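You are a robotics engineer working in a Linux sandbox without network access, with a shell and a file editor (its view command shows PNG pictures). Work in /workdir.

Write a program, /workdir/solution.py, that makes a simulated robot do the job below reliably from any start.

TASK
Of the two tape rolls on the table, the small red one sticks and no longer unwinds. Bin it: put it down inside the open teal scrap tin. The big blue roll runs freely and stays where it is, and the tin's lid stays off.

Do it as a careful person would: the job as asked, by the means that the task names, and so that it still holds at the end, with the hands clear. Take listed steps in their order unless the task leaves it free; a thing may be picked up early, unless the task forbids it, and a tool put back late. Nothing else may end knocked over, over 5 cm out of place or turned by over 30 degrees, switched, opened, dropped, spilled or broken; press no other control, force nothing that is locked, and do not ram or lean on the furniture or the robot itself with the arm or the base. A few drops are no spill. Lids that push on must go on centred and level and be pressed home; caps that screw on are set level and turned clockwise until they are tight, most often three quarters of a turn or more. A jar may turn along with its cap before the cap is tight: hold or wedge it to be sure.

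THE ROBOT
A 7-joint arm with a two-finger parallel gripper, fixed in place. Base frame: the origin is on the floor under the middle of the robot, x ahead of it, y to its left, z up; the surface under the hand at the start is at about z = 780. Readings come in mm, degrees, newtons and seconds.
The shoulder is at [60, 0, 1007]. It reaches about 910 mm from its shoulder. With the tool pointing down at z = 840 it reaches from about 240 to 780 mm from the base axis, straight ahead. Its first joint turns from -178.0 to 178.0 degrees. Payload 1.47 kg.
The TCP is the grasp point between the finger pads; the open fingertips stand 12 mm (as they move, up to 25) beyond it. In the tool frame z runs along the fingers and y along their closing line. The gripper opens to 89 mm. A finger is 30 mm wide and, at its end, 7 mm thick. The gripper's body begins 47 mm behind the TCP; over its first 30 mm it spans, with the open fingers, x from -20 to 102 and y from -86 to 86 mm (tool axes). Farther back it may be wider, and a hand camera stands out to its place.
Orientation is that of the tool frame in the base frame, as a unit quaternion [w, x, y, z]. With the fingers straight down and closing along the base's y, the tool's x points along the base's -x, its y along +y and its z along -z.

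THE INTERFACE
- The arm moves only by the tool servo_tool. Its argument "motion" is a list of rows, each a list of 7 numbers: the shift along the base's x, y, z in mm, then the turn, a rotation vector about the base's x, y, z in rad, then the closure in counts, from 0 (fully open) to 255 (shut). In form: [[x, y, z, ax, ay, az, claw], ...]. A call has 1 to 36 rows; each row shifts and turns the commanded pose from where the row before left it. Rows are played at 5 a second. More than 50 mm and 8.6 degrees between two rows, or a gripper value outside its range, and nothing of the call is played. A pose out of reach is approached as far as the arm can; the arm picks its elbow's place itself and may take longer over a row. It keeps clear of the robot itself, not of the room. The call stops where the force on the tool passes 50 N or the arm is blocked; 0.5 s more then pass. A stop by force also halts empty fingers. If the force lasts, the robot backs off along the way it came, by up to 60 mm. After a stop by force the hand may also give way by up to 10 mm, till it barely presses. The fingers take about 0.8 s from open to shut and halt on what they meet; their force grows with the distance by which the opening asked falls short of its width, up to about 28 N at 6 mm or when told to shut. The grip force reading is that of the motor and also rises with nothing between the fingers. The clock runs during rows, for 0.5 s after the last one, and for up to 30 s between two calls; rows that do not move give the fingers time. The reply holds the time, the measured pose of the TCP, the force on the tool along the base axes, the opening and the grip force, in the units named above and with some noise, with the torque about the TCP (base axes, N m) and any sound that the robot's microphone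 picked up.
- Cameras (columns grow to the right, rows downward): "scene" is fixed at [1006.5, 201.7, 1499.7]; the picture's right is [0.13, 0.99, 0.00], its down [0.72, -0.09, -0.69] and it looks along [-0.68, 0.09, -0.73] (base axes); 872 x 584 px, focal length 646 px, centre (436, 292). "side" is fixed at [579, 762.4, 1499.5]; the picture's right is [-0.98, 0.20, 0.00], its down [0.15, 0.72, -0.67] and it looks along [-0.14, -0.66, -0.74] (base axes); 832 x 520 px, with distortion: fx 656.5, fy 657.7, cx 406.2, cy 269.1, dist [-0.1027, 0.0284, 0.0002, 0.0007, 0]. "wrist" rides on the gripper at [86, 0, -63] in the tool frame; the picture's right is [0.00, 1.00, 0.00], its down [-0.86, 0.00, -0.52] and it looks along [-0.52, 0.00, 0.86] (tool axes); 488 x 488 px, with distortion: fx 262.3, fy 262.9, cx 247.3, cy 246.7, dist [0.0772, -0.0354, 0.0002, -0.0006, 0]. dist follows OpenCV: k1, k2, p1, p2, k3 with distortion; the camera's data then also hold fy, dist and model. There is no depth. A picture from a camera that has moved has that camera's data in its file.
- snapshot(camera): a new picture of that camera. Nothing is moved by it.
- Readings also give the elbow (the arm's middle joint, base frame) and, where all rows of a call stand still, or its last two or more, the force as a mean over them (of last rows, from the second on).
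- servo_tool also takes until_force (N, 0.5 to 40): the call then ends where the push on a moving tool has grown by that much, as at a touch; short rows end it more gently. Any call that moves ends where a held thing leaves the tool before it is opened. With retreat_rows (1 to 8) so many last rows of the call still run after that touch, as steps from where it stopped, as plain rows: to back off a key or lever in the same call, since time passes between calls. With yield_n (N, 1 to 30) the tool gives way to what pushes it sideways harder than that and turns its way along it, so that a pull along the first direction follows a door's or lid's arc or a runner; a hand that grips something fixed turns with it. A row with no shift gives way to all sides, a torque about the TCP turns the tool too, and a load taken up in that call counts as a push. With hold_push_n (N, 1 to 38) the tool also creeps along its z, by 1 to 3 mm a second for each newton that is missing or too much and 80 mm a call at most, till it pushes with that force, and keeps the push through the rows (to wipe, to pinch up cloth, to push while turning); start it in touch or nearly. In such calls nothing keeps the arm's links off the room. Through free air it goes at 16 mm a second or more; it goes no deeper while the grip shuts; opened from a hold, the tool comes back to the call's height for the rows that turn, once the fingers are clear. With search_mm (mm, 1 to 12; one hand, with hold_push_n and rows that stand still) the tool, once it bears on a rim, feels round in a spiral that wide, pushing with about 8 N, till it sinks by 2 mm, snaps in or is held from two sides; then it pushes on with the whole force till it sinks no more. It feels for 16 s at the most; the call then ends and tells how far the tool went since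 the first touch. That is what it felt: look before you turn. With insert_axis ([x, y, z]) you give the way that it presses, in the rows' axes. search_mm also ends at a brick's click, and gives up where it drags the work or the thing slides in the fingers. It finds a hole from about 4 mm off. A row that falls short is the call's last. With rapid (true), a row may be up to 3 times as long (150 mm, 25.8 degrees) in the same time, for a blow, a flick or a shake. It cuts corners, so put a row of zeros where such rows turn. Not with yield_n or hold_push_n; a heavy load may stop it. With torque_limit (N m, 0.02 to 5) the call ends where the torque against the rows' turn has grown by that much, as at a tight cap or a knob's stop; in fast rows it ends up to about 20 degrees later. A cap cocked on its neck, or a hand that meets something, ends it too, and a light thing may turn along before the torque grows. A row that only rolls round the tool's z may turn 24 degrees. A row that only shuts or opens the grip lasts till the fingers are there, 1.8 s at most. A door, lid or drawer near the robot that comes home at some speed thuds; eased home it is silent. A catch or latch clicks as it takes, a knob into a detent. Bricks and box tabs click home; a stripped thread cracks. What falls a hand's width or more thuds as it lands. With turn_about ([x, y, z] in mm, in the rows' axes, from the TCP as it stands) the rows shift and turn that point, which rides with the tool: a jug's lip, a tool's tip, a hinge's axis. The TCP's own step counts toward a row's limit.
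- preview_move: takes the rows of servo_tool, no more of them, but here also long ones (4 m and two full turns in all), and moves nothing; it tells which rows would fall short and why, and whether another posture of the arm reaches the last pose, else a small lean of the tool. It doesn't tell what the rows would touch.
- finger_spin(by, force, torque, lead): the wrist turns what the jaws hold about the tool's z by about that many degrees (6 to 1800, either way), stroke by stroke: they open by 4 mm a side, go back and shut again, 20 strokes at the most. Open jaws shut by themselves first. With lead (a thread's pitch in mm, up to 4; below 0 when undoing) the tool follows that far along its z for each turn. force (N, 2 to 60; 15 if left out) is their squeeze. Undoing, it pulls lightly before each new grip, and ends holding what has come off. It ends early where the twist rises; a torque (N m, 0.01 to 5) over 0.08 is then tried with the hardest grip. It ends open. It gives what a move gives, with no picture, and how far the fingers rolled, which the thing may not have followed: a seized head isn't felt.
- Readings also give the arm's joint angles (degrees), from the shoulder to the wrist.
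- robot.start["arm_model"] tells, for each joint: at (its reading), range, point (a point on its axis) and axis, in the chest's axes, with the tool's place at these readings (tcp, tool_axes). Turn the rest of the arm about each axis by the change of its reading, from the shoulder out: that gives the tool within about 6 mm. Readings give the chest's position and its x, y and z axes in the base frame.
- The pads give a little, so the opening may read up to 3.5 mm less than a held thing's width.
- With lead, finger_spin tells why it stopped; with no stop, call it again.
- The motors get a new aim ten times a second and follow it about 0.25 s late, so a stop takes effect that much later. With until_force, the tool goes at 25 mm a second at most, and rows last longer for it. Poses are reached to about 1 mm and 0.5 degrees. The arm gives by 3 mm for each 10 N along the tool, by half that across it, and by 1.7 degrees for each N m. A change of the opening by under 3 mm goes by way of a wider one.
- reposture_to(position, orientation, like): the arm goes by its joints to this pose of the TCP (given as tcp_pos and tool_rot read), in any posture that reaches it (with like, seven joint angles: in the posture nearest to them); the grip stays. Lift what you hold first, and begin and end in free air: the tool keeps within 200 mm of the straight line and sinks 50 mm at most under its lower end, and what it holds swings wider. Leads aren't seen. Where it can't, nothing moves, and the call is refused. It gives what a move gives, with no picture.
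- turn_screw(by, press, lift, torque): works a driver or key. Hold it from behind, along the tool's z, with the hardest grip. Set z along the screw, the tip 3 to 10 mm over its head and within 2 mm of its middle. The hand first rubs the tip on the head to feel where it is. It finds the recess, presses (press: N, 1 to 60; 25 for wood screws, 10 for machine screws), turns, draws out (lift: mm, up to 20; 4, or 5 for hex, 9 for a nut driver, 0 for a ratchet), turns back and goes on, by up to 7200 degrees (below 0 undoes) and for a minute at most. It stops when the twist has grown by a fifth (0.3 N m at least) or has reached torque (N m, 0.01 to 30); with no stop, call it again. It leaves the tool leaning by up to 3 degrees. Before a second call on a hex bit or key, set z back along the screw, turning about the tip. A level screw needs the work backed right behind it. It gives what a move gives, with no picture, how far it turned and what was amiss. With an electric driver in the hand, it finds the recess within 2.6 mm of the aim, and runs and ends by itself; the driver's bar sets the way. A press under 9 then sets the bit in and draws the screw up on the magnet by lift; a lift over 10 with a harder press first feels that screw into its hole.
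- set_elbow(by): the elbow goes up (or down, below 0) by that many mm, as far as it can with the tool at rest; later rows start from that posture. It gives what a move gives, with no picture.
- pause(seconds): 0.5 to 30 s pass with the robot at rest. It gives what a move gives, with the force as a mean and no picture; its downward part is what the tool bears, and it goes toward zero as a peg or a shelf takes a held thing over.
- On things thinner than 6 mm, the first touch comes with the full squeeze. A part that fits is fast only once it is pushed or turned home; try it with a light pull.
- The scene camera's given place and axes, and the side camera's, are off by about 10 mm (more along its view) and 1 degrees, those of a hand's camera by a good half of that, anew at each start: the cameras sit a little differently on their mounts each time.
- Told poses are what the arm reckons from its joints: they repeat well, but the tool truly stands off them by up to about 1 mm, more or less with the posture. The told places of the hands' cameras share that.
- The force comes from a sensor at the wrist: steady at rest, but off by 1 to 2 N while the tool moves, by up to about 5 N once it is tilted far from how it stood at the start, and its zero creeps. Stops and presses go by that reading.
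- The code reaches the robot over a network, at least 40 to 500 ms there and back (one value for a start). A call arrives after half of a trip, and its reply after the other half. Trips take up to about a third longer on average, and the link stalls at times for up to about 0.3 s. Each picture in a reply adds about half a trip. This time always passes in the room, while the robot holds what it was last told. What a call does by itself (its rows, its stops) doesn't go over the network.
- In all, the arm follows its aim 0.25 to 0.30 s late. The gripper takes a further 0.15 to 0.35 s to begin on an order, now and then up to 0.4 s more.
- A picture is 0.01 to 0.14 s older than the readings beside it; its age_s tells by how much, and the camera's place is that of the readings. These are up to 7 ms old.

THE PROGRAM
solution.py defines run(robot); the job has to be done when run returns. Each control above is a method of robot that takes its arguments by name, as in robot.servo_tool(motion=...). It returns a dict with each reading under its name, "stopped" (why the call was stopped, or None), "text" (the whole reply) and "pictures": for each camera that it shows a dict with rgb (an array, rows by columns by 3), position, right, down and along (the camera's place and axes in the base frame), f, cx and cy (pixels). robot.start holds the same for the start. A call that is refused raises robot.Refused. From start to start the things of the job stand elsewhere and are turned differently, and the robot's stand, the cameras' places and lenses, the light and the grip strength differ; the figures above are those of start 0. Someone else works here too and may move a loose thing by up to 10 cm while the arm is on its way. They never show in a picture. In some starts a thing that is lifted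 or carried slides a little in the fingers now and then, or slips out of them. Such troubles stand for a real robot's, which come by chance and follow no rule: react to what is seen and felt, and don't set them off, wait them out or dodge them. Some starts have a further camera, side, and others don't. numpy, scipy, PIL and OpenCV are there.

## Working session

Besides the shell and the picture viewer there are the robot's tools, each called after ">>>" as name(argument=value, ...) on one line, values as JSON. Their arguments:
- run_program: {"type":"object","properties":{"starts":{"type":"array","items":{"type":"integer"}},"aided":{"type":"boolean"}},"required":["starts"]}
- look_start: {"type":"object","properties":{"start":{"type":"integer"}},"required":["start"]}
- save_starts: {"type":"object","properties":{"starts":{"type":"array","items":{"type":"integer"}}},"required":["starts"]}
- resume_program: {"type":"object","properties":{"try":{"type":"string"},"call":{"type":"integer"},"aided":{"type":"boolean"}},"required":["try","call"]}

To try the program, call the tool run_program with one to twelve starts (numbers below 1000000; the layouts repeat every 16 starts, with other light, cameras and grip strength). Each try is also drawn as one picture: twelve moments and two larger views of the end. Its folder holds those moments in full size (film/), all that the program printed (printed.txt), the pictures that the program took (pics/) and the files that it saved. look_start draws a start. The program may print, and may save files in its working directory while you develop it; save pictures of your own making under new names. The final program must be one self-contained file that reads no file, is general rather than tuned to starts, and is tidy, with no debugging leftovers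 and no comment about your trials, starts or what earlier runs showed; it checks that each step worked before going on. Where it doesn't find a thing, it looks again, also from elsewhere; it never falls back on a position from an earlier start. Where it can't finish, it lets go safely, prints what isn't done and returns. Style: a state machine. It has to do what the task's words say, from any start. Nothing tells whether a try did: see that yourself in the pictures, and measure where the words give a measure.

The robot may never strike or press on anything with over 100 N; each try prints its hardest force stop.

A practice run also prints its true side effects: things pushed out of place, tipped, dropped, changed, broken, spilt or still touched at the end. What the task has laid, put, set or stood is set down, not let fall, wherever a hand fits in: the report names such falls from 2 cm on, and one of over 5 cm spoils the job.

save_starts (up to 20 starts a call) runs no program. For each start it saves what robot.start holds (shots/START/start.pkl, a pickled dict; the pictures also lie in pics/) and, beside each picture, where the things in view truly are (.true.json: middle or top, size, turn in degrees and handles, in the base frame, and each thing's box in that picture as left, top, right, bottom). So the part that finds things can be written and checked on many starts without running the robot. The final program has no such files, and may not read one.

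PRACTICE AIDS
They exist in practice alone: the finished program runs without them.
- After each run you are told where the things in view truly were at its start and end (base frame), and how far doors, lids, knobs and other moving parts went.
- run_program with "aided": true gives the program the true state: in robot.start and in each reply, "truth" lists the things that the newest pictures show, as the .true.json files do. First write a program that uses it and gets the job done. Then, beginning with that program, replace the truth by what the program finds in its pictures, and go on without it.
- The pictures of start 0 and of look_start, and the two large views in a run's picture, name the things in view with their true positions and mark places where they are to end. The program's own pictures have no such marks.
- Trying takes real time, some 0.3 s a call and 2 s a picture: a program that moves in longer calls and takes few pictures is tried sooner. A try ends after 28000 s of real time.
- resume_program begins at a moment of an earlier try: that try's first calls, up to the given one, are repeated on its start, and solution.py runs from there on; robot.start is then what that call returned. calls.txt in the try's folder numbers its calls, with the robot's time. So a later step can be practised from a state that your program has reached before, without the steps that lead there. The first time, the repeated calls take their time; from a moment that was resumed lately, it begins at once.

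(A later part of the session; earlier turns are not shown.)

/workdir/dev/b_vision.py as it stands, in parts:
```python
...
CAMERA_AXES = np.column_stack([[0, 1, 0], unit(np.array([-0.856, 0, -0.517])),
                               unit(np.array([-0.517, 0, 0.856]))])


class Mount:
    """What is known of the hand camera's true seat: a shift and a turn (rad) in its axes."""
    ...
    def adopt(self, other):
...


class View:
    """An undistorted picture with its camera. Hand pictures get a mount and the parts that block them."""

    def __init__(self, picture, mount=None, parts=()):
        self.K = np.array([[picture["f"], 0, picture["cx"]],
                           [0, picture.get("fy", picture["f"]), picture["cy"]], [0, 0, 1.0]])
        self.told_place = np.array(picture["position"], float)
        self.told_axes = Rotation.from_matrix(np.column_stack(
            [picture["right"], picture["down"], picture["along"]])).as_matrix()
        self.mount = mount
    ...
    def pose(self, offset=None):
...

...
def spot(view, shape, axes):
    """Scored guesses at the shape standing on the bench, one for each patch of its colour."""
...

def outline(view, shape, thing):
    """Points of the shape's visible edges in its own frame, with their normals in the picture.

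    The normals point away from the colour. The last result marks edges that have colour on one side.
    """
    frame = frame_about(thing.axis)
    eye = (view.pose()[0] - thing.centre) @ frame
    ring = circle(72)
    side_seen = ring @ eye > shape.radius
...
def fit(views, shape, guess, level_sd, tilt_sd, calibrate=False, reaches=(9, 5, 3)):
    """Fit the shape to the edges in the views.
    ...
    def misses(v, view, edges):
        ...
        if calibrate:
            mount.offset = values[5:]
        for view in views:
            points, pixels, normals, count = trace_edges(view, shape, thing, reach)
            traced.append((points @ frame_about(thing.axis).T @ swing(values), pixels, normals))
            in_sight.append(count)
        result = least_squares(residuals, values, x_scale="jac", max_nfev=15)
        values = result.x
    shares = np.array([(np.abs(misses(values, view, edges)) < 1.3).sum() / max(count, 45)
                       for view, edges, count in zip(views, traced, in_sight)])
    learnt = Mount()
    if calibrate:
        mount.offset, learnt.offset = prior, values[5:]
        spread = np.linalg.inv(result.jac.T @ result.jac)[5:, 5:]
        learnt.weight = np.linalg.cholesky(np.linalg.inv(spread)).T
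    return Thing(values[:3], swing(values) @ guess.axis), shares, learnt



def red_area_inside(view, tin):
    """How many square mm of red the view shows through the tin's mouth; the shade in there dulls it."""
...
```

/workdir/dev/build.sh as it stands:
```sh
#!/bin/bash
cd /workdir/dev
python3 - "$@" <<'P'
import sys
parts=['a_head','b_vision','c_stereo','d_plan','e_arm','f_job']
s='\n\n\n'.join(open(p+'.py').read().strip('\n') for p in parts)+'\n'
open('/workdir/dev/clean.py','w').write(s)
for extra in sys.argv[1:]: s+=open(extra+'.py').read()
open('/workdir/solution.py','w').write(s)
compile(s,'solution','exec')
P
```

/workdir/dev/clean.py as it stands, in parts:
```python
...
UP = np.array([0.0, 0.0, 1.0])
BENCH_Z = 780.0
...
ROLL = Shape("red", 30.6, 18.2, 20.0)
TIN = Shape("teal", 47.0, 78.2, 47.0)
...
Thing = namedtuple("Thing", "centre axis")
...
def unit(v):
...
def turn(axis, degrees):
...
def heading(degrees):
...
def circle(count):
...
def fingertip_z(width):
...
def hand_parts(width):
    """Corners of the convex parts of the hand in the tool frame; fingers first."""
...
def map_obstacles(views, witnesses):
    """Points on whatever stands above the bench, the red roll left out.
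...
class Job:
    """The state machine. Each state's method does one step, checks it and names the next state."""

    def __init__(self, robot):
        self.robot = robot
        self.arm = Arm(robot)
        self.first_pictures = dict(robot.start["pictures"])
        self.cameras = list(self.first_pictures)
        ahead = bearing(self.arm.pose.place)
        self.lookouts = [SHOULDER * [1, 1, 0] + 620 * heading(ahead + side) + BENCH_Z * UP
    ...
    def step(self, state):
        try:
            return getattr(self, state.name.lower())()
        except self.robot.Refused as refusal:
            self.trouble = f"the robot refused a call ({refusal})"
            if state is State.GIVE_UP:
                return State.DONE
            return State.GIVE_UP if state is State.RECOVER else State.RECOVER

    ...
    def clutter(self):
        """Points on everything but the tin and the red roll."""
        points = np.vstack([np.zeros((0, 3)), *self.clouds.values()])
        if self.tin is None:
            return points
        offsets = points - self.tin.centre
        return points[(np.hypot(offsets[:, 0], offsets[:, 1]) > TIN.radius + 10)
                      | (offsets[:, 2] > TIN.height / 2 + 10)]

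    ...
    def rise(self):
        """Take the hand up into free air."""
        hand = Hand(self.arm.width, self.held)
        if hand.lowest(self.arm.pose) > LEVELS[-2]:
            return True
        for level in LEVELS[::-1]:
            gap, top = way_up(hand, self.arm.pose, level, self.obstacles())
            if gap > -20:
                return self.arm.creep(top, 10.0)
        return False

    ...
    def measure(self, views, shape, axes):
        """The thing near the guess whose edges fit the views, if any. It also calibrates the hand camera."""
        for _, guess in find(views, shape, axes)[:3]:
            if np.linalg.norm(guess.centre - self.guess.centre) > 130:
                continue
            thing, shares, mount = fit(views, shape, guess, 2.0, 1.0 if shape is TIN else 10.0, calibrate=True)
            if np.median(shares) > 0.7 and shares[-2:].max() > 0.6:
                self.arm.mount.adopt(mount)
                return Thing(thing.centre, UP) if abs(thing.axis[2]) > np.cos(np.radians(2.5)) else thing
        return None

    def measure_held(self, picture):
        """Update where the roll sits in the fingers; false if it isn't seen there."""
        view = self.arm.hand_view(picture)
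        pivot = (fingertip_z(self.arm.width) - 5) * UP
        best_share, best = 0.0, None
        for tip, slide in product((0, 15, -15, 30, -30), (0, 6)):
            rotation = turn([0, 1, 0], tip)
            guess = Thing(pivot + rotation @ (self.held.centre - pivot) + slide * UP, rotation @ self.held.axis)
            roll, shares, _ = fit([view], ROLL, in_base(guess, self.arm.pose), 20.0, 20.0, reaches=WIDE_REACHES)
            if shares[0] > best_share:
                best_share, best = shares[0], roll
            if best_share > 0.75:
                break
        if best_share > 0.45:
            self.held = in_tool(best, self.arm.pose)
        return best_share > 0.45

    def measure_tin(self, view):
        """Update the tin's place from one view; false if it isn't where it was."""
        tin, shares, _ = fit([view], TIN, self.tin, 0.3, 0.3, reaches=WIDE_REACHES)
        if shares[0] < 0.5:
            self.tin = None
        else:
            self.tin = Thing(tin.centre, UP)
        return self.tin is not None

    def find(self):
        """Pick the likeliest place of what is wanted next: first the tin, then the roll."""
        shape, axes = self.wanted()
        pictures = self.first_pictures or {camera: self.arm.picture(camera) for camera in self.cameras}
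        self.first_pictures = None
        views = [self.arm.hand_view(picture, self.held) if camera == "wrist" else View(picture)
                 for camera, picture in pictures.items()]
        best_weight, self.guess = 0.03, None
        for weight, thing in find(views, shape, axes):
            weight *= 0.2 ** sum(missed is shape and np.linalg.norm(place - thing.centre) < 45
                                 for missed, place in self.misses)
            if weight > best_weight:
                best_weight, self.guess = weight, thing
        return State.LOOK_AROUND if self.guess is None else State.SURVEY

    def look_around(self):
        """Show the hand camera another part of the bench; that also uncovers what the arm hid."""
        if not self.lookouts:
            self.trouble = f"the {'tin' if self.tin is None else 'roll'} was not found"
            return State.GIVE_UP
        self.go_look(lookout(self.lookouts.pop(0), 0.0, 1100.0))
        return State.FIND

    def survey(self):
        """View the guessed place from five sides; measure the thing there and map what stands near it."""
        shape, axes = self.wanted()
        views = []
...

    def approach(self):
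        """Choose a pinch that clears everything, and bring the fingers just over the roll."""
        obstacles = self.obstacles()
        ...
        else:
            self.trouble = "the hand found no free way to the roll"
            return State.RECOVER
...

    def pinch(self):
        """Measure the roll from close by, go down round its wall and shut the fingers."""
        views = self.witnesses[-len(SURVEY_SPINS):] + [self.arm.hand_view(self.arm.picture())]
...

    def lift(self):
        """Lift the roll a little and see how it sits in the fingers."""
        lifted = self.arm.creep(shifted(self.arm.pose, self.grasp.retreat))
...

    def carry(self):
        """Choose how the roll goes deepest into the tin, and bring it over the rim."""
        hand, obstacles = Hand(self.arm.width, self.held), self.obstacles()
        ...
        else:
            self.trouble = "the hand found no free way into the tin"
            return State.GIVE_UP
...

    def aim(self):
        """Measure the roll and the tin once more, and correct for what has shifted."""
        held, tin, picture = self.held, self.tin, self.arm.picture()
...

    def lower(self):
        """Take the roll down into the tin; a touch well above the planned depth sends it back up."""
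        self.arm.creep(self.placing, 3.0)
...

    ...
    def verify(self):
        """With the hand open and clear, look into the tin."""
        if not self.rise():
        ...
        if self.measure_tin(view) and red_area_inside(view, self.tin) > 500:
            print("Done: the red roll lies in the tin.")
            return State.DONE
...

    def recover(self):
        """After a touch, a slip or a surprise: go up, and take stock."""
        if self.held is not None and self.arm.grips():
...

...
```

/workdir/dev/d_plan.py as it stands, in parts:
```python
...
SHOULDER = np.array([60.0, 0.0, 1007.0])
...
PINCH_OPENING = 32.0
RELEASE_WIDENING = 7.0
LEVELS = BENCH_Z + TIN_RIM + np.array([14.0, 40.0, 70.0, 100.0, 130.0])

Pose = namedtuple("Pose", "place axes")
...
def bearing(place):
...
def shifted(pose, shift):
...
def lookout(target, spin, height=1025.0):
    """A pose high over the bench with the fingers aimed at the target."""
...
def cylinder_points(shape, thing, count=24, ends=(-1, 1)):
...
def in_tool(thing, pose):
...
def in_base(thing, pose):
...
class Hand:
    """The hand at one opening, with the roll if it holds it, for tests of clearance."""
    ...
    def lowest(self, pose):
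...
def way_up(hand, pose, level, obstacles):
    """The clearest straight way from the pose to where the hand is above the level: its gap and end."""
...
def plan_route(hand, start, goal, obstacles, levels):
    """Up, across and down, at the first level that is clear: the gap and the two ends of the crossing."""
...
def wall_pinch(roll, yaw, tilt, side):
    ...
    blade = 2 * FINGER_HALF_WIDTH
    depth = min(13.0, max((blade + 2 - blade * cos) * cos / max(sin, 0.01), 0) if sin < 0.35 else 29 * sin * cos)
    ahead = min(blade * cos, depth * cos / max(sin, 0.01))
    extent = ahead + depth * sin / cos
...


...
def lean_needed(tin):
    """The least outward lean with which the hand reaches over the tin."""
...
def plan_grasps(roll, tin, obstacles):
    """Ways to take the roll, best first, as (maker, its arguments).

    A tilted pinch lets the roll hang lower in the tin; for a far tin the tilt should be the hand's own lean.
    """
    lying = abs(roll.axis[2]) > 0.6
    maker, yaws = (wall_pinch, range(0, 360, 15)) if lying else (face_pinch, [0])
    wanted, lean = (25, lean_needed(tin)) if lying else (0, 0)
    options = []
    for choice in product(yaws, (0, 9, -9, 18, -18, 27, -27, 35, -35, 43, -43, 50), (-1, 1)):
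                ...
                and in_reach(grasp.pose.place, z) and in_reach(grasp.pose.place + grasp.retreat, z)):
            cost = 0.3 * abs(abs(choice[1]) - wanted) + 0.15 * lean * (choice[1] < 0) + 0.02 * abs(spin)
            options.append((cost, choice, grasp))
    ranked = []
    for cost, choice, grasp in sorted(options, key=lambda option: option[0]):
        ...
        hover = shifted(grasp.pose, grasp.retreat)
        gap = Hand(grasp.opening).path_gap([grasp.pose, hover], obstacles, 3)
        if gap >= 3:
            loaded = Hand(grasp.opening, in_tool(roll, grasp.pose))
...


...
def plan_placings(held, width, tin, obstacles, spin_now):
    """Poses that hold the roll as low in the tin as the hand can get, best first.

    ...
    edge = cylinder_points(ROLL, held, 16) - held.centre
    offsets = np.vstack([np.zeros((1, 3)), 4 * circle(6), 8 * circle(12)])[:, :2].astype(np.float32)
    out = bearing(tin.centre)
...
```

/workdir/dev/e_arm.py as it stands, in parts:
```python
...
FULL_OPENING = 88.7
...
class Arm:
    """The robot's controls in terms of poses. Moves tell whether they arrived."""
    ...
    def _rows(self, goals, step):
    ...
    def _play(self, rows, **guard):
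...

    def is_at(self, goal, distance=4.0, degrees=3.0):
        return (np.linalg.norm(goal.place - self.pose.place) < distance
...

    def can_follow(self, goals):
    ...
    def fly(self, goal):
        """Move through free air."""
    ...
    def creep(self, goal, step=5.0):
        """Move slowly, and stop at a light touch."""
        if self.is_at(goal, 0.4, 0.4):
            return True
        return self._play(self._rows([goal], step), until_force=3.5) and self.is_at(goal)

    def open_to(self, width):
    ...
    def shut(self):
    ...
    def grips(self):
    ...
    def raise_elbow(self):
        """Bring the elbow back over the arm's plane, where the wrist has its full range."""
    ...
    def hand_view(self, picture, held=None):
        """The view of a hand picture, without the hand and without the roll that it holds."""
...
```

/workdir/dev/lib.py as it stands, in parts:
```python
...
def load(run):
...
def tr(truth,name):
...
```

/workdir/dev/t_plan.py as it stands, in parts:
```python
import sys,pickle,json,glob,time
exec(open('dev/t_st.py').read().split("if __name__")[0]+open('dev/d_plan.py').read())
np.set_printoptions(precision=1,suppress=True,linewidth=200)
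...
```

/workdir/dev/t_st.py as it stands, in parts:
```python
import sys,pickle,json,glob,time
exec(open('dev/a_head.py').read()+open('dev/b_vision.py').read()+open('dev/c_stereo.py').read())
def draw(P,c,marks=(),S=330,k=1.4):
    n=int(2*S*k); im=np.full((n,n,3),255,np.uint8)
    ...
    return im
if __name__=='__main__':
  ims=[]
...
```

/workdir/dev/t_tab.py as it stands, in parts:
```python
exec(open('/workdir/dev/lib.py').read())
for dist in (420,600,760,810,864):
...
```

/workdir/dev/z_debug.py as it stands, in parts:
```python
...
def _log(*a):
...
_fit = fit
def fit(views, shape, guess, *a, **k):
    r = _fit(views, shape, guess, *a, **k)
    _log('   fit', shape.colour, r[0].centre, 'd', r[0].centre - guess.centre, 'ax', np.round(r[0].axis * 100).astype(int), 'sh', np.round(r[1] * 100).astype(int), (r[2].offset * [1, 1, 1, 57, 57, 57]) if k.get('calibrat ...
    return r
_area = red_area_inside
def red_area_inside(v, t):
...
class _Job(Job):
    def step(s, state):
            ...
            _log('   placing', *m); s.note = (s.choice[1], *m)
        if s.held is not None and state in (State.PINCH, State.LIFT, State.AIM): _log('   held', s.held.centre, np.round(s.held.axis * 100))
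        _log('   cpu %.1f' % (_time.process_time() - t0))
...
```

View /tmp/a.png

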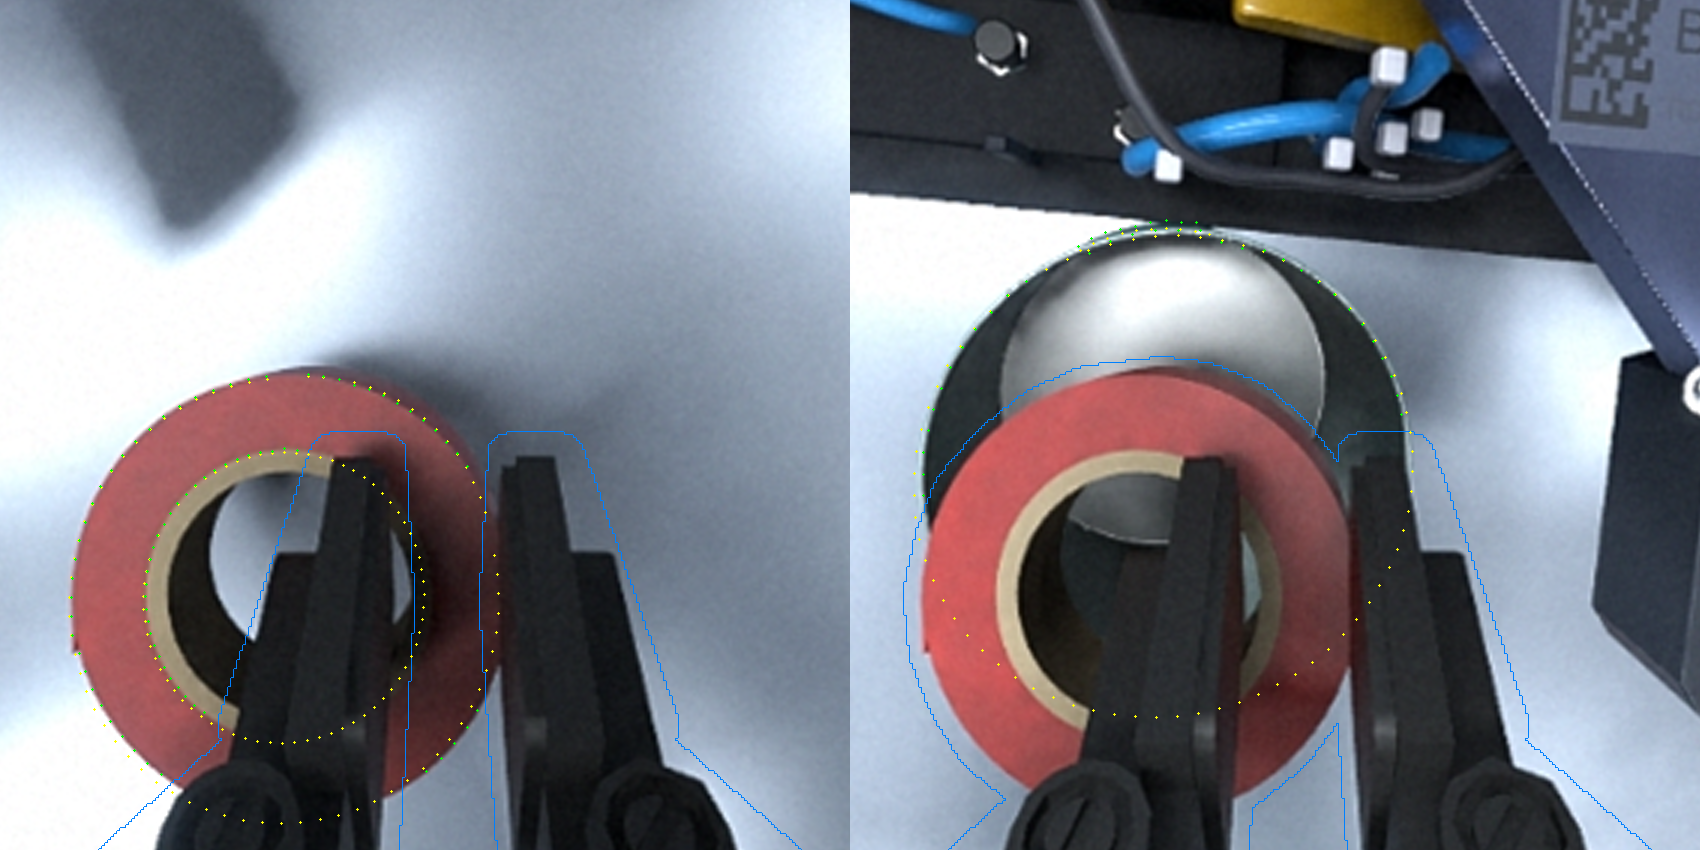

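```bash
cd /workdir; python3 - <<'E'
import cv2,numpy as np
ims=[cv2.resize(cv2.imread(f'shots/{s}/pics/000_{c}.png'),(640,420)) for s,c in ((3,'side'),(8,'side'),(13,'side'),(3,'scene'),(8,'scene'),(13,'scene'))]
cv2.imwrite('/tmp/a.png',np.vstack([np.hstack(ims[:3]),np.hstack(ims[3:])]))
E
```

```text
(no output)
```

View /tmp/a.png

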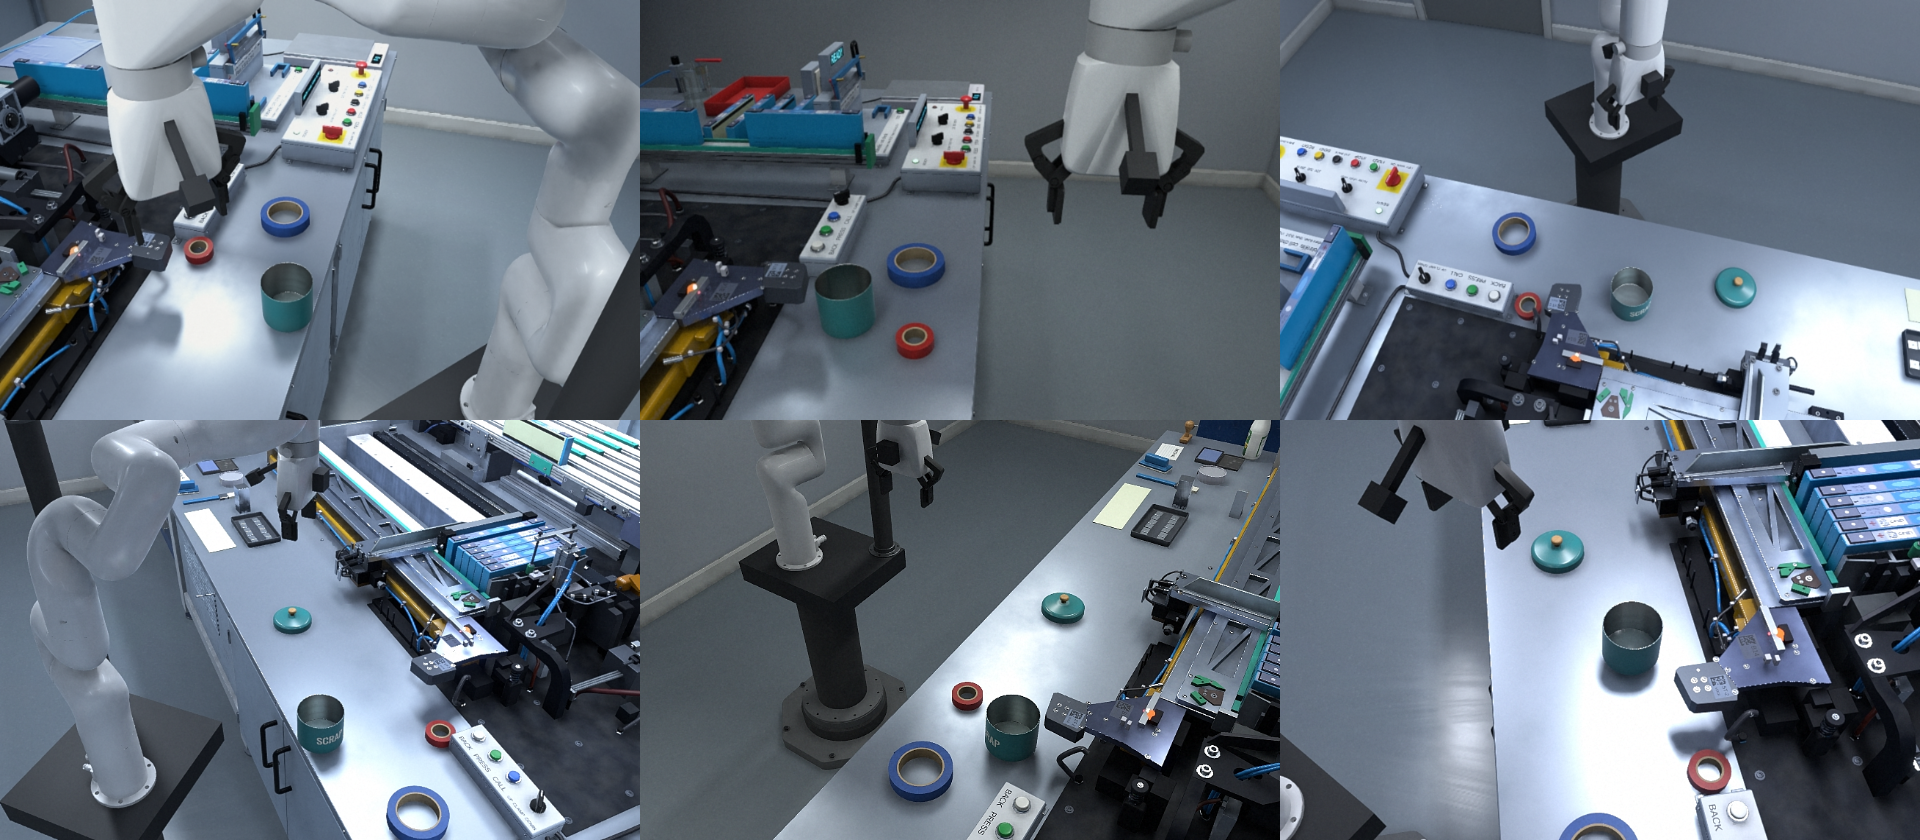

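```bash
cd /workdir; python3 - <<'E'
exec(open('/workdir/dev/lib.py').read())
src=open('dev/t_st.py').read(); exec(src[src.index('def draw'):src.index("if __name__")])
ims=[]
for s in (3,13,8,1):
    d,m=load(f'010_start{s}'); P=np.vstack(list(d['clouds'].values()))
    r=np.hypot(P[:,0]-60,P[:,1]); 
    print(s,[(z,int(np.percentile(r[P[:,2]>z],1)) if (P[:,2]>z).sum()>5 else None) for z in (900,930,950,970,985)])
    t=d['shots'][9][4]; a,b=tr(t,'insul'),tr(d['shots'][0][4],'scrap')
    ims.append(draw(P,(a+b)/2,[(a,31),(b,48),(np.array([60,0]),726)],S=420,k=.75))
cv2.imwrite('/tmp/a.png',np.vstack([np.hstack(ims[:2]),np.hstack(ims[2:])]))
E
```

```text
3 [(900, 746), (930, None), (950, None), (970, None), (985, None)]
13 [(900, 747), (930, None), (950, None), (970, None), (985, None)]
8 [(900, 1014), (930, None), (950, None), (970, None), (985, None)]
1 [(900, 916), (930, None), (950, None), (970, None), (985, None)]
```

View /tmp/a.png

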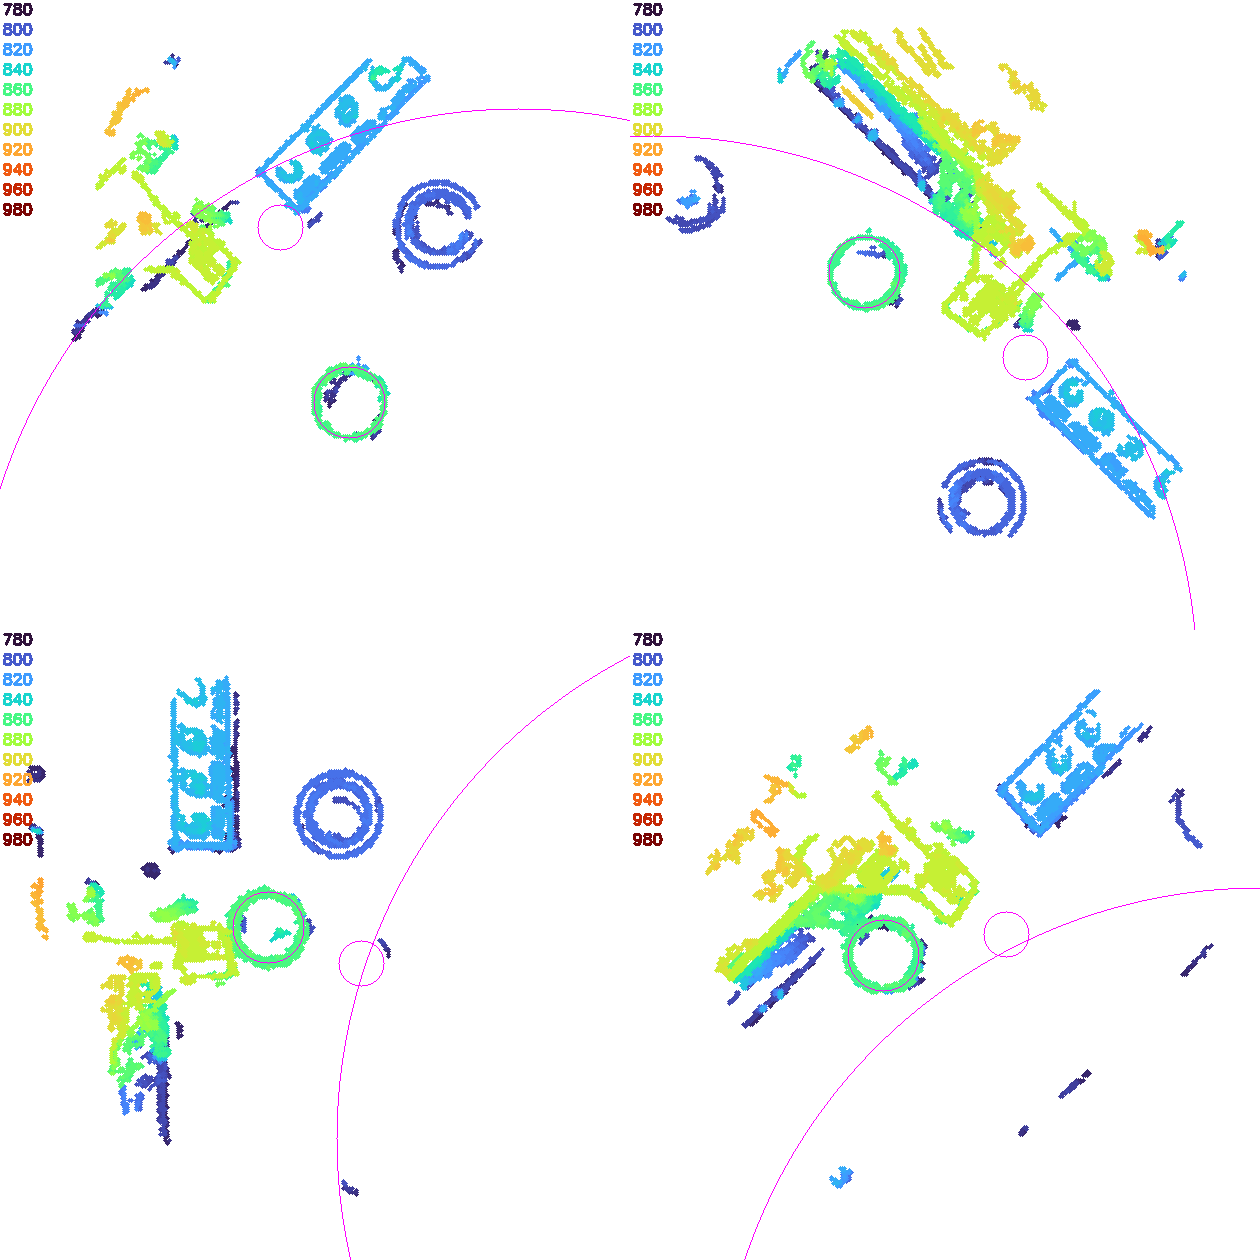

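```bash
cd /workdir/dev; python3 - <<'E'
s=open('d_plan.py').read()
s=s.replace('''    A tilted pinch lets the roll hang lower in the tin; for a far tin the tilt should be the hand's own lean.
''','''    An upright pinch holds best. A far tin needs a leaning hand, and then a tilted pinch gets the roll lower.
''')
s=s.replace('''    wanted, lean = (25, lean_needed(tin)) if lying else (0, 0)
''','''    wanted = 30 if lying and lean_needed(tin) > 28 else 0
''')
s=s.replace('''            cost = 0.3 * abs(abs(choice[1]) - wanted) + 0.15 * lean * (choice[1] < 0) + 0.02 * abs(spin)
            options.append((cost, choice, grasp))
''','''            options.append((0.35 * abs(choice[1] - wanted) + 0.02 * abs(spin), choice, grasp))
''')
s=s.replace('''    depth = min(13.0, max((blade + 2 - blade * cos) * cos / max(sin, 0.01), 0) if sin < 0.35 else 29 * sin * cos)
''','''    depth = min(11.0 + 4 * sin, (blade + 2 - blade * cos) * cos / max(sin, 0.01) if sin < 0.35 else 29 * sin * cos)
''')
s=s.replace("offsets = np.vstack([np.zeros((1, 3)), 4 * circle(6), 8 * circle(12)])","offsets = np.vstack([np.zeros((1, 3)), 4.5 * circle(6), 8.5 * circle(16)])")
open('d_plan.py','w').write(s)

s=open('b_vision.py').read()
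s=s.replace('''    shares = np.array([(np.abs(misses(values, view, edges)) < 1.3).sum() / max(count, 45)
                       for view, edges, count in zip(views, traced, in_sight)])
''','''    tolerances = [max(1.3, view.K[0, 0] / np.linalg.norm(values[:3] - view.told_place)) for view in views]
    shares = np.array([(np.abs(misses(values, view, edges)) < tolerance).sum() / max(count, 45)
                       for view, edges, count, tolerance in zip(views, traced, in_sight, tolerances)])
''')
s=s.replace('''def outline(view''','''def leaning_roll(views, near):
    """A guess at a roll that rests on something: where the views' rays meet, with the axis that fits best."""
    matrix, vector, count = np.zeros((3, 3)), np.zeros(3), 0
    for view in views:
        spots = [thing.centre for _, thing in spot(view, ROLL, ROLL_AXES) if np.linalg.norm(thing.centre - near) < 80]
        if spots:
            place = view.pose()[0]
            ray = unit(spots[0] - place)
            across = np.eye(3) - np.outer(ray, ray)
            matrix, vector, count = matrix + across, vector + across @ place, count + 1
    centre = np.linalg.solve(matrix, vector) if count >= 3 else near
    axes = [UP] + [turn(heading(degrees), slope) @ UP for slope in (20, 40, 60, 80) for degrees in range(0, 360, 30)]
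    return max((Thing(centre, axis) for axis in axes),
               key=lambda roll: sum(match_colour(view, ROLL, roll, 6.0)[0] for view in views))


def outline(view''')
s=s.replace('''                               unit(np.array([-0.517, 0, 0.856]))])
''','''                               unit(np.array([-0.517, 0, 0.856]))])
ROLL_AXES = [UP] + [heading(degrees) for degrees in range(0, 180, 30)]
WIDE_REACHES = (18, 9, 5, 3)
''')
open('b_vision.py','w').write(s)

s=open('e_arm.py').read()
s=s.replace('''        if self.is_at(goal, 0.4, 0.4):
            return True
        return self._play(self._rows([goal], step), until_force=3.5) and self.is_at(goal)
''','''        if not self.is_at(goal, 0.4, 0.4):
            self._play(self._rows([goal], step), until_force=3.5)
        return self.is_at(goal)
''')
s=s.replace("distance=4.0, degrees=3.0","distance=3.5, degrees=3.0")
open('e_arm.py','w').write(s)
E
cat > f_job.py <<'E'
# --------------------------------------------------------------------- job

class State(Enum):
    FIND = auto()
    LOOK_AROUND = auto()
    SURVEY = auto()
    APPROACH = auto()
    PINCH = auto()
    LIFT = auto()
    CARRY = auto()
    AIM = auto()
    LOWER = auto()
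    RELEASE = auto()
    VERIFY = auto()
    RECOVER = auto()
    PUT_BACK = auto()
    GIVE_UP = auto()
    DONE = auto()


VISIT_LIMITS = {State.FIND: 40, State.SURVEY: 20, State.CARRY: 20, State.AIM: 20, State.PUT_BACK: 4}
USUAL_VISIT_LIMIT = 12
SURVEY_SPINS = np.array([110.0, 55.0, 0.0, -55.0, -110.0])


def clear_of(tin, points):
    """The points that are not on the tin."""
    offsets = points - tin.centre
    return points[(np.hypot(offsets[:, 0], offsets[:, 1]) > TIN.radius + 11) | (offsets[:, 2] > TIN.height / 2 + 11)]


class Job:
    """The state machine. Each state's method does one step, checks it and names the next state."""

    def __init__(self, robot):
        self.robot = robot
        self.arm = Arm(robot)
        self.first_pictures = robot.start["pictures"]
        self.cameras = list(self.first_pictures)
        ahead = bearing(self.arm.pose.place)
        self.lookouts = [SHOULDER * [1, 1, 0] + 620 * heading(ahead + side) + BENCH_Z * UP
                         for side in (0, 35, 70, 35, 0, -35, -70, -35, 0)]
        self.visits = Counter()
        self.trouble = None
        self.tin = None           # in the base frame
        self.roll = None          # in the base frame, while it lies on the bench
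        self.held = None          # the roll in the tool frame, while it is in the fingers
        self.guess = None         # the place to survey next
        self.choice = None        # the kind of pinch
        self.grasp = None         # where the roll was taken
        self.placing = None       # where the fingers open in the tin
        self.entry = None         # the pose straight above that
        self.misses = []          # places that a survey has ruled out
        self.failed_choices = []
        self.surveyed = []        # the views of the last two surveys
        self.clouds = {}          # obstacles near the tin and near the roll

    def run(self):
        state = State.FIND
        while state is not State.DONE:
            self.visits[state] += 1
            if self.visits[state] > VISIT_LIMITS.get(state, USUAL_VISIT_LIMIT):
                self.trouble = self.trouble or f"the step {state.name} came up too often"
                state = State.GIVE_UP
            state = self.step(state)

    def step(self, state):
        try:
            return getattr(self, state.name.lower())()
        except self.robot.Refused as refusal:
            self.trouble = f"the robot refused a call ({refusal})"
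            return {State.GIVE_UP: State.DONE, State.RECOVER: State.GIVE_UP}.get(state, State.RECOVER)

    # What is known of the bench.

    def wanted(self):
        return (TIN, [UP]) if self.tin is None else (ROLL, ROLL_AXES)

    def clutter(self):
        """Points on everything but the tin and the red roll."""
        points = np.vstack([np.zeros((0, 3)), *self.clouds.values()])
        return points if self.tin is None else clear_of(self.tin, points)

    def obstacles(self):
        if self.tin is None:
            return self.clutter()
        return np.vstack([self.clutter(), cylinder_points(TIN, self.tin, 72, (-0.5, 0, 0.5, 1))])

    def measure(self, views, shape, axes):
        """The thing near the guess whose edges fit the views, if any. It also calibrates the hand camera."""
        for _, guess in find(views, shape, axes)[:3]:
            if np.linalg.norm(guess.centre - self.guess.centre) > 130:
                continue
            if shape is TIN:
                thing, shares, mount = fit(views, TIN, guess, 2.0, 1.0, calibrate=True)
                fits = np.median(shares) > 0.7
            else:
                free = fit(views, ROLL, leaning_roll(views, guess.centre), 20.0, 30.0)
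                thing, shares, mount = fit(views, ROLL, guess, 2.0, 10.0, calibrate=True)
                if free[1].mean() > shares.mean() + 0.03:
                    thing, shares, mount = fit(views, ROLL, free[0], 5.0, 10.0, calibrate=True)
                fits = np.sort(shares)[-2] > 0.7
            if fits:
                self.arm.mount.adopt(mount)
                return Thing(thing.centre, UP) if abs(thing.axis[2]) > np.cos(np.radians(2.5)) else thing
        return None

    def measure_held(self, picture):
        """Update where the roll sits in the fingers; false if it isn't seen there."""
        view = self.arm.hand_view(picture)
        pivot = (fingertip_z(self.arm.width) - 5) * UP
        best_share, best = 0.0, None
        for tip, sag, slide in product((0, 12, -12, 28, -28), (0, 9, -9), (0, 6)):
            rotation = turn([0, 1, 0], tip) @ turn([1, 0, 0], sag)
            guess = Thing(pivot + rotation @ (self.held.centre - pivot) + slide * UP, rotation @ self.held.axis)
            roll, shares, _ = fit([view], ROLL, in_base(guess, self.arm.pose), 20.0, 20.0, reaches=WIDE_REACHES)
            if shares[0] > best_share + 0.02:
                best_share, best = shares[0], roll
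            if best_share > 0.93:
                break
        if best_share > 0.5:
            self.held = in_tool(best, self.arm.pose)
        return best_share > 0.5

    def measure_tin(self, view):
        """Update the tin's place from one view; false if it isn't where it was."""
        tin, shares, _ = fit([view], TIN, self.tin, 0.3, 0.3, reaches=WIDE_REACHES)
        self.tin = Thing(tin.centre, UP) if shares[0] > 0.5 else None
        return self.tin is not None

    # Moves that several states share.

    def rise(self):
        """Take the hand up into free air."""
        hand = Hand(self.arm.width, self.held)
        if hand.lowest(self.arm.pose) > LEVELS[-2]:
            return True
        for level in LEVELS[::-1]:
            gap, top = way_up(hand, self.arm.pose, level, self.obstacles())
            if gap > -20:
                return self.arm.creep(top, 10.0)
        return False

    def go_look(self, pose):
        """Go to a lookout; false if something was in the way."""
        return self.rise() and (self.arm.fly(pose) or not self.arm.stopped)

    def travel(self, tops, goal):
        return self.arm.creep(tops[0], 10.0) and self.arm.fly(tops[1]) and self.arm.creep(goal, 10.0)

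    def set_down(self):
        """Lay the roll where it was taken, and let go once it touches."""
        hover = shifted(self.grasp.pose, self.grasp.retreat)
        _, *tops = plan_route(Hand(self.arm.width, self.held), self.arm.pose, hover, self.obstacles(), LEVELS)
        self.travel(tops, hover)
        self.arm.creep(Pose(self.arm.pose.place * [1, 1, 0] + BENCH_Z * UP, self.arm.pose.axes), 2.5)
        self.arm.open_to(self.grasp.opening)
        self.held = None
        self.arm.creep(shifted(self.arm.pose, self.grasp.retreat))

    # The states.

    def find(self):
        """Pick the likeliest place of what is wanted next: first the tin, then the roll."""
        shape, axes = self.wanted()
        pictures = self.first_pictures or {camera: self.arm.picture(camera) for camera in self.cameras}
        self.first_pictures = None
        views = [self.arm.hand_view(picture, self.held) if camera == "wrist" else View(picture)
                 for camera, picture in pictures.items()]
        best_weight, self.guess = 0.03, None
        for weight, thing in find(views, shape, axes):
            weight *= 0.2 ** sum(missed is shape and np.linalg.norm(place - thing.centre) < 45
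                                 for missed, place in self.misses)
            if weight > best_weight:
                best_weight, self.guess = weight, thing
        return State.LOOK_AROUND if self.guess is None else State.SURVEY

    def look_around(self):
        """Show the hand camera another part of the bench; that also uncovers what the arm hid."""
        if not self.lookouts:
            self.trouble = f"the {'tin' if self.tin is None else 'roll'} was not found"
            return State.GIVE_UP
        return State.FIND if self.go_look(lookout(self.lookouts.pop(0), 0.0, 1100.0)) else State.RECOVER

    def survey(self):
        """View the guessed place from five sides; measure the thing there and map what stands near it."""
        shape, axes = self.wanted()
        views = []
        for spin in SURVEY_SPINS * (1 if self.arm.spin > 0 else -1):
            if not self.go_look(lookout(self.guess.centre, spin)):
                return State.RECOVER
            views.append(self.arm.hand_view(self.arm.picture(), self.held))
        self.arm.raise_elbow()
        thing = self.measure(views, shape, axes)
        if thing is None:
            self.misses.append((shape, self.guess.centre))
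            return State.FIND
        if shape is TIN:
            self.tin = thing
        else:
            self.roll = thing
        self.surveyed = self.surveyed[-len(views):] + views
        self.clouds[shape] = clear_of(self.tin, map_obstacles(views, self.surveyed))
        if shape is ROLL:
            return State.APPROACH
        if self.held is not None:
            return State.CARRY
        return State.FIND if self.grasp is None else State.VERIFY

    def approach(self):
        """Choose a pinch that clears everything, and bring the fingers just over the roll."""
        obstacles = self.obstacles()
        for maker, angles in sorted(plan_grasps(self.roll, self.tin, obstacles), key=self.failed_choices.count):
            grasp = maker(self.roll, *angles)
            hover = shifted(grasp.pose, grasp.retreat)
            gap, *tops = plan_route(Hand(grasp.opening), self.arm.pose, hover, obstacles, LEVELS[::-1])
            if gap >= MIN_GAP and self.arm.can_follow([*tops, hover, grasp.pose]):
                break
        else:
            self.trouble = "the hand found no free way to the roll"
            return State.RECOVER
        self.choice = (maker, angles)
        self.arm.open_to(grasp.opening)
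        if self.travel(tops, hover):
            return State.PINCH
        self.failed_choices.append(self.choice)
        return State.RECOVER

    def pinch(self):
        """Measure the roll from close by, go down round its wall and shut the fingers."""
        views = self.surveyed[-len(SURVEY_SPINS):] + [self.arm.hand_view(self.arm.picture())]
        roll, shares, mount = fit(views, ROLL, self.roll, 2.0, 3.0, calibrate=True)
        if shares[-1] < 0.6:
            self.failed_choices.append(self.choice)
            return State.RECOVER
        self.arm.mount.adopt(mount)
        maker, angles = self.choice
        self.grasp = maker(roll, *angles)
        hover = shifted(self.grasp.pose, self.grasp.retreat)
        if self.arm.creep(hover) and self.arm.creep(self.grasp.pose, 2.5):
            self.arm.shut()
            if self.arm.grips():
                self.held = in_tool(roll, self.arm.pose)
                return State.LIFT
            self.arm.open_to(self.grasp.opening)
        self.failed_choices.append(self.choice)
        self.arm.creep(hover)
        return State.RECOVER

    def lift(self):
        """Lift the roll a little and see how it sits in the fingers."""
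        lifted = self.arm.creep(shifted(self.arm.pose, self.grasp.retreat))
        if not self.arm.grips():
            return State.RECOVER
        return State.CARRY if lifted and self.measure_held(self.arm.picture()) else State.PUT_BACK

    def carry(self):
        """Choose how the roll goes deepest into the tin, and bring it over the rim."""
        hand, obstacles = Hand(self.arm.width, self.held), self.obstacles()
        for placing, entry in plan_placings(self.held, self.arm.width, self.tin, self.clutter(), self.arm.spin):
            gap, *tops = plan_route(hand, self.arm.pose, entry, obstacles, LEVELS)
            if gap >= MIN_GAP and self.arm.can_follow([*tops, entry, placing]):
                break
        else:
            self.trouble = "the hand found no free way into the tin"
            return State.PUT_BACK
        self.placing, self.entry = placing, entry
        return State.AIM if self.travel(tops, entry) and self.arm.grips() else State.RECOVER

    def aim(self):
        """Measure the roll and the tin once more, and correct for what has shifted."""
        held, tin, picture = self.held, self.tin, self.arm.picture()
        if not self.measure_held(picture):
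            return State.PUT_BACK
        if not self.measure_tin(self.arm.hand_view(picture, self.held)):
            return State.FIND
        slid = (np.linalg.norm(self.held.centre - held.centre)
                + 0.5 * ROLL.radius * np.linalg.norm(np.cross(self.held.axis, held.axis)))
        moved = (self.tin.centre - tin.centre) * [1, 1, 0]
        if slid > 2.5 or np.linalg.norm(moved) > 6:
            return State.CARRY
        self.placing, self.entry = shifted(self.placing, moved), shifted(self.entry, moved)
        return State.LOWER if self.arm.creep(self.entry) else State.RECOVER

    def lower(self):
        """Take the roll down into the tin; a touch well above the planned depth sends it back up."""
        self.arm.creep(self.placing, 3.0)
        if not self.arm.grips():
            return State.RECOVER
        if self.arm.pose.place[2] - self.placing.place[2] > 8:
            return State.AIM if self.arm.creep(self.entry) and self.arm.grips() else State.RECOVER
        if self.arm.stopped:
            self.arm.creep(shifted(self.arm.pose, 2 * UP))
        return State.RELEASE

    def release(self):
        """Open no wider than the rim allows, draw the fingers straight up, and see that they are empty."""
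        self.arm.open_to(self.arm.width + RELEASE_WIDENING)
        self.arm.creep(shifted(self.arm.pose, 5 * UP), 2.5)
        self.arm.open_to(max(PINCH_OPENING, self.arm.width + 4))
        self.arm.creep(self.entry)
        view = self.arm.hand_view(self.arm.picture())
        if match_colour(view, ROLL, in_base(self.held, self.arm.pose), 12.0)[0] > 0.5:
            self.arm.shut()
            if self.arm.grips():
                return State.AIM
        self.held = None
        return State.VERIFY

    def verify(self):
        """With the hand open and clear, look into the tin."""
        if not self.rise():
            return State.RECOVER
        self.arm.open_to(FULL_OPENING)
        self.go_look(lookout(self.tin.centre, 0.0))
        view = self.arm.hand_view(self.arm.picture())
        if self.measure_tin(view) and red_area_inside(view, self.tin) > 700:
            print("Done: the red roll lies in the tin.")
            return State.DONE
        return State.FIND

    def recover(self):
        """After a touch, a slip or a surprise: go up, and take stock."""
        if self.held is not None and self.arm.grips():
            self.rise()
            return State.FIND if self.tin is None else State.CARRY
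        self.held = None
        if self.rise():
            self.arm.open_to(FULL_OPENING)
        return State.FIND if self.tin is None or self.grasp is None else State.VERIFY

    def put_back(self):
        """The roll can't go into the tin as it is held: lay it down, to take it another way."""
        self.failed_choices.append(self.choice)
        self.arm.shut()
        if self.arm.grips():
            self.set_down()
        return State.RECOVER

    def give_up(self):
        """Say what isn't done, let go safely and clear the hand."""
        print(f"Not done: the red roll is not seen in the tin; {self.trouble}.")
        if self.held is not None and self.arm.grips():
            self.set_down()
        self.held = None
        self.rise()
        return State.DONE


def run(robot):
    Job(robot).run()
E
python3 - <<'E'
s=open('/workdir/dev/d_plan.py').read()
s=s.replace("RELEASE_WIDENING = 7.0\n","RELEASE_WIDENING = 7.0\nMIN_GAP = 3.0\n").replace("obstacles, 3)","obstacles, MIN_GAP)").replace("gap >= 3:","gap >= MIN_GAP:")
open('/workdir/dev/d_plan.py','w').write(s)
s=open('/workdir/dev/z_debug.py').read()
s=s.replace('''    r = _fit(views, shape, guess, *a, **k)
''','''    r = _fit(views, shape, guess, *a, **k)
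    if len(views) == 1 and shape is ROLL: _H.append(round(r[1][0] * 100)); return r
''').replace("_L = []","_L = []; _H = []").replace("np.round(s.held.axis * 100))","np.round(s.held.axis * 100), 'base', in_base(s.held, s.arm.pose).centre, _H[:12]); _H.clear()")
s=s.replace("_area = red","""_mc = match_colour
def match_colour(v, sh, t, slack):
    r = _mc(v, sh, t, slack)
    if slack == 12.0: _log('   hang', r)
    return r
_area = red""")
open('/workdir/dev/z_debug.py','w').write(s)
E
./build.sh z_debug; cd ..; python3 - <<'E'
exec(open('/workdir/dev/lib.py').read())
# lid as a false tin, and the leaning-roll guess on flat rolls
for run in ('009_start2','009_start6','010_start0','010_start1','010_start3','010_start8','010_start13'):
    d,m=load(run); S=d['shots']
    vs=[View(s[2],m,hand_parts(88.7)[:7]) for s in S[:5]]
    out=[]
    for w,g in find(vs,TIN,[UP])[:3]:
        th,sh,_=fit(vs,TIN,g,2,1,True); out+=['%.2f'%w,int(np.linalg.norm(g.centre-tr(S[0][4],'scrap'))),np.round(sh*100).astype(int)]
    vs=[View(s[2],m,hand_parts(88.7)[:7]) for s in S[6:11]]; T=tr(S[10][4],'insul'); t0=time.time()
    g=leaning_roll(vs,T+[10,5,0]); f=fit(vs,ROLL,g,20,30)
    print(run,*out,'| lean',g.centre-T,g.axis,f[0].centre-T,np.round(f[1]*100),'%.1fs'%(time.time()-t0))
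E
```

```text
009_start2 1.07 3 [95 90 95 93 94] 0.61 194 [29 44 38 37 33] 0.02 1136 [41  0  0  0  0] | lean [ 1.2 -0.2 -0.9] [0. 0. 1.] [ 0.8 -0.5  0.4] [99. 94. 85. 97. 98.] 0.5s
009_start6 1.65 3 [94 95 95 93 94] 0.79 287 [ 0  0 60 56 31] 0.02 1064 [64  0  0  0  0] | lean [-0.8  0.3 -0.2] [0. 0. 1.] [-0.1  0.5 -0.7] [99. 91. 85. 95. 97.] 0.5s
010_start0 1.79 2 [94 93 95 92 92] 0.63 202 [24 56 29 40 31] 0.05 1139 [31  0  0  0  0] | lean [ 0.5  0.6 -0.6] [0. 0. 1.] [ 0.9  0.7 -0.5] [99. 90. 83. 96. 97.] 0.4s
010_start1 1.34 2 [92 91 87 87 93] 0.61 298 [44 33 40  0  0] 0.03 876 [ 0  0  0  0 23] | lean [-0.2  0.4 -0.4] [0. 0. 1.] [-0.1  0.4  0.1] [ 99.  97.  85.  93. 100.] 0.5s
010_start3 0.46 7 [95 93 90 89 93] 0.24 370 [ 0  0  0  0 26] 0.18 832 [33  0  0  0  0] | lean [-0.1 -0.1  0.8] [0. 0. 1.] [ 0.6  0.7 -0.4] [99. 92. 88. 88. 94.] 0.5s
010_start8 1.86 3 [86 96 95 92 77] 0.44 416 [ 0  0  0 56 22] | lean [-0.2  1.6  0.3] [0. 0. 1.] [-0.   1.6  0.1] [99. 94. 86. 97. 98.] 0.5s
010_start13 1.99 3 [83 93 94 93 89] 0.70 252 [27 48 55  0  0] 0.06 525 [29  0  0 11 38] | lean [ 0.  -0.8  0.2] [0. 0. 1.] [ 0.3 -1.2 -0.8] [99. 97. 85. 92. 98.] 0.5s
```

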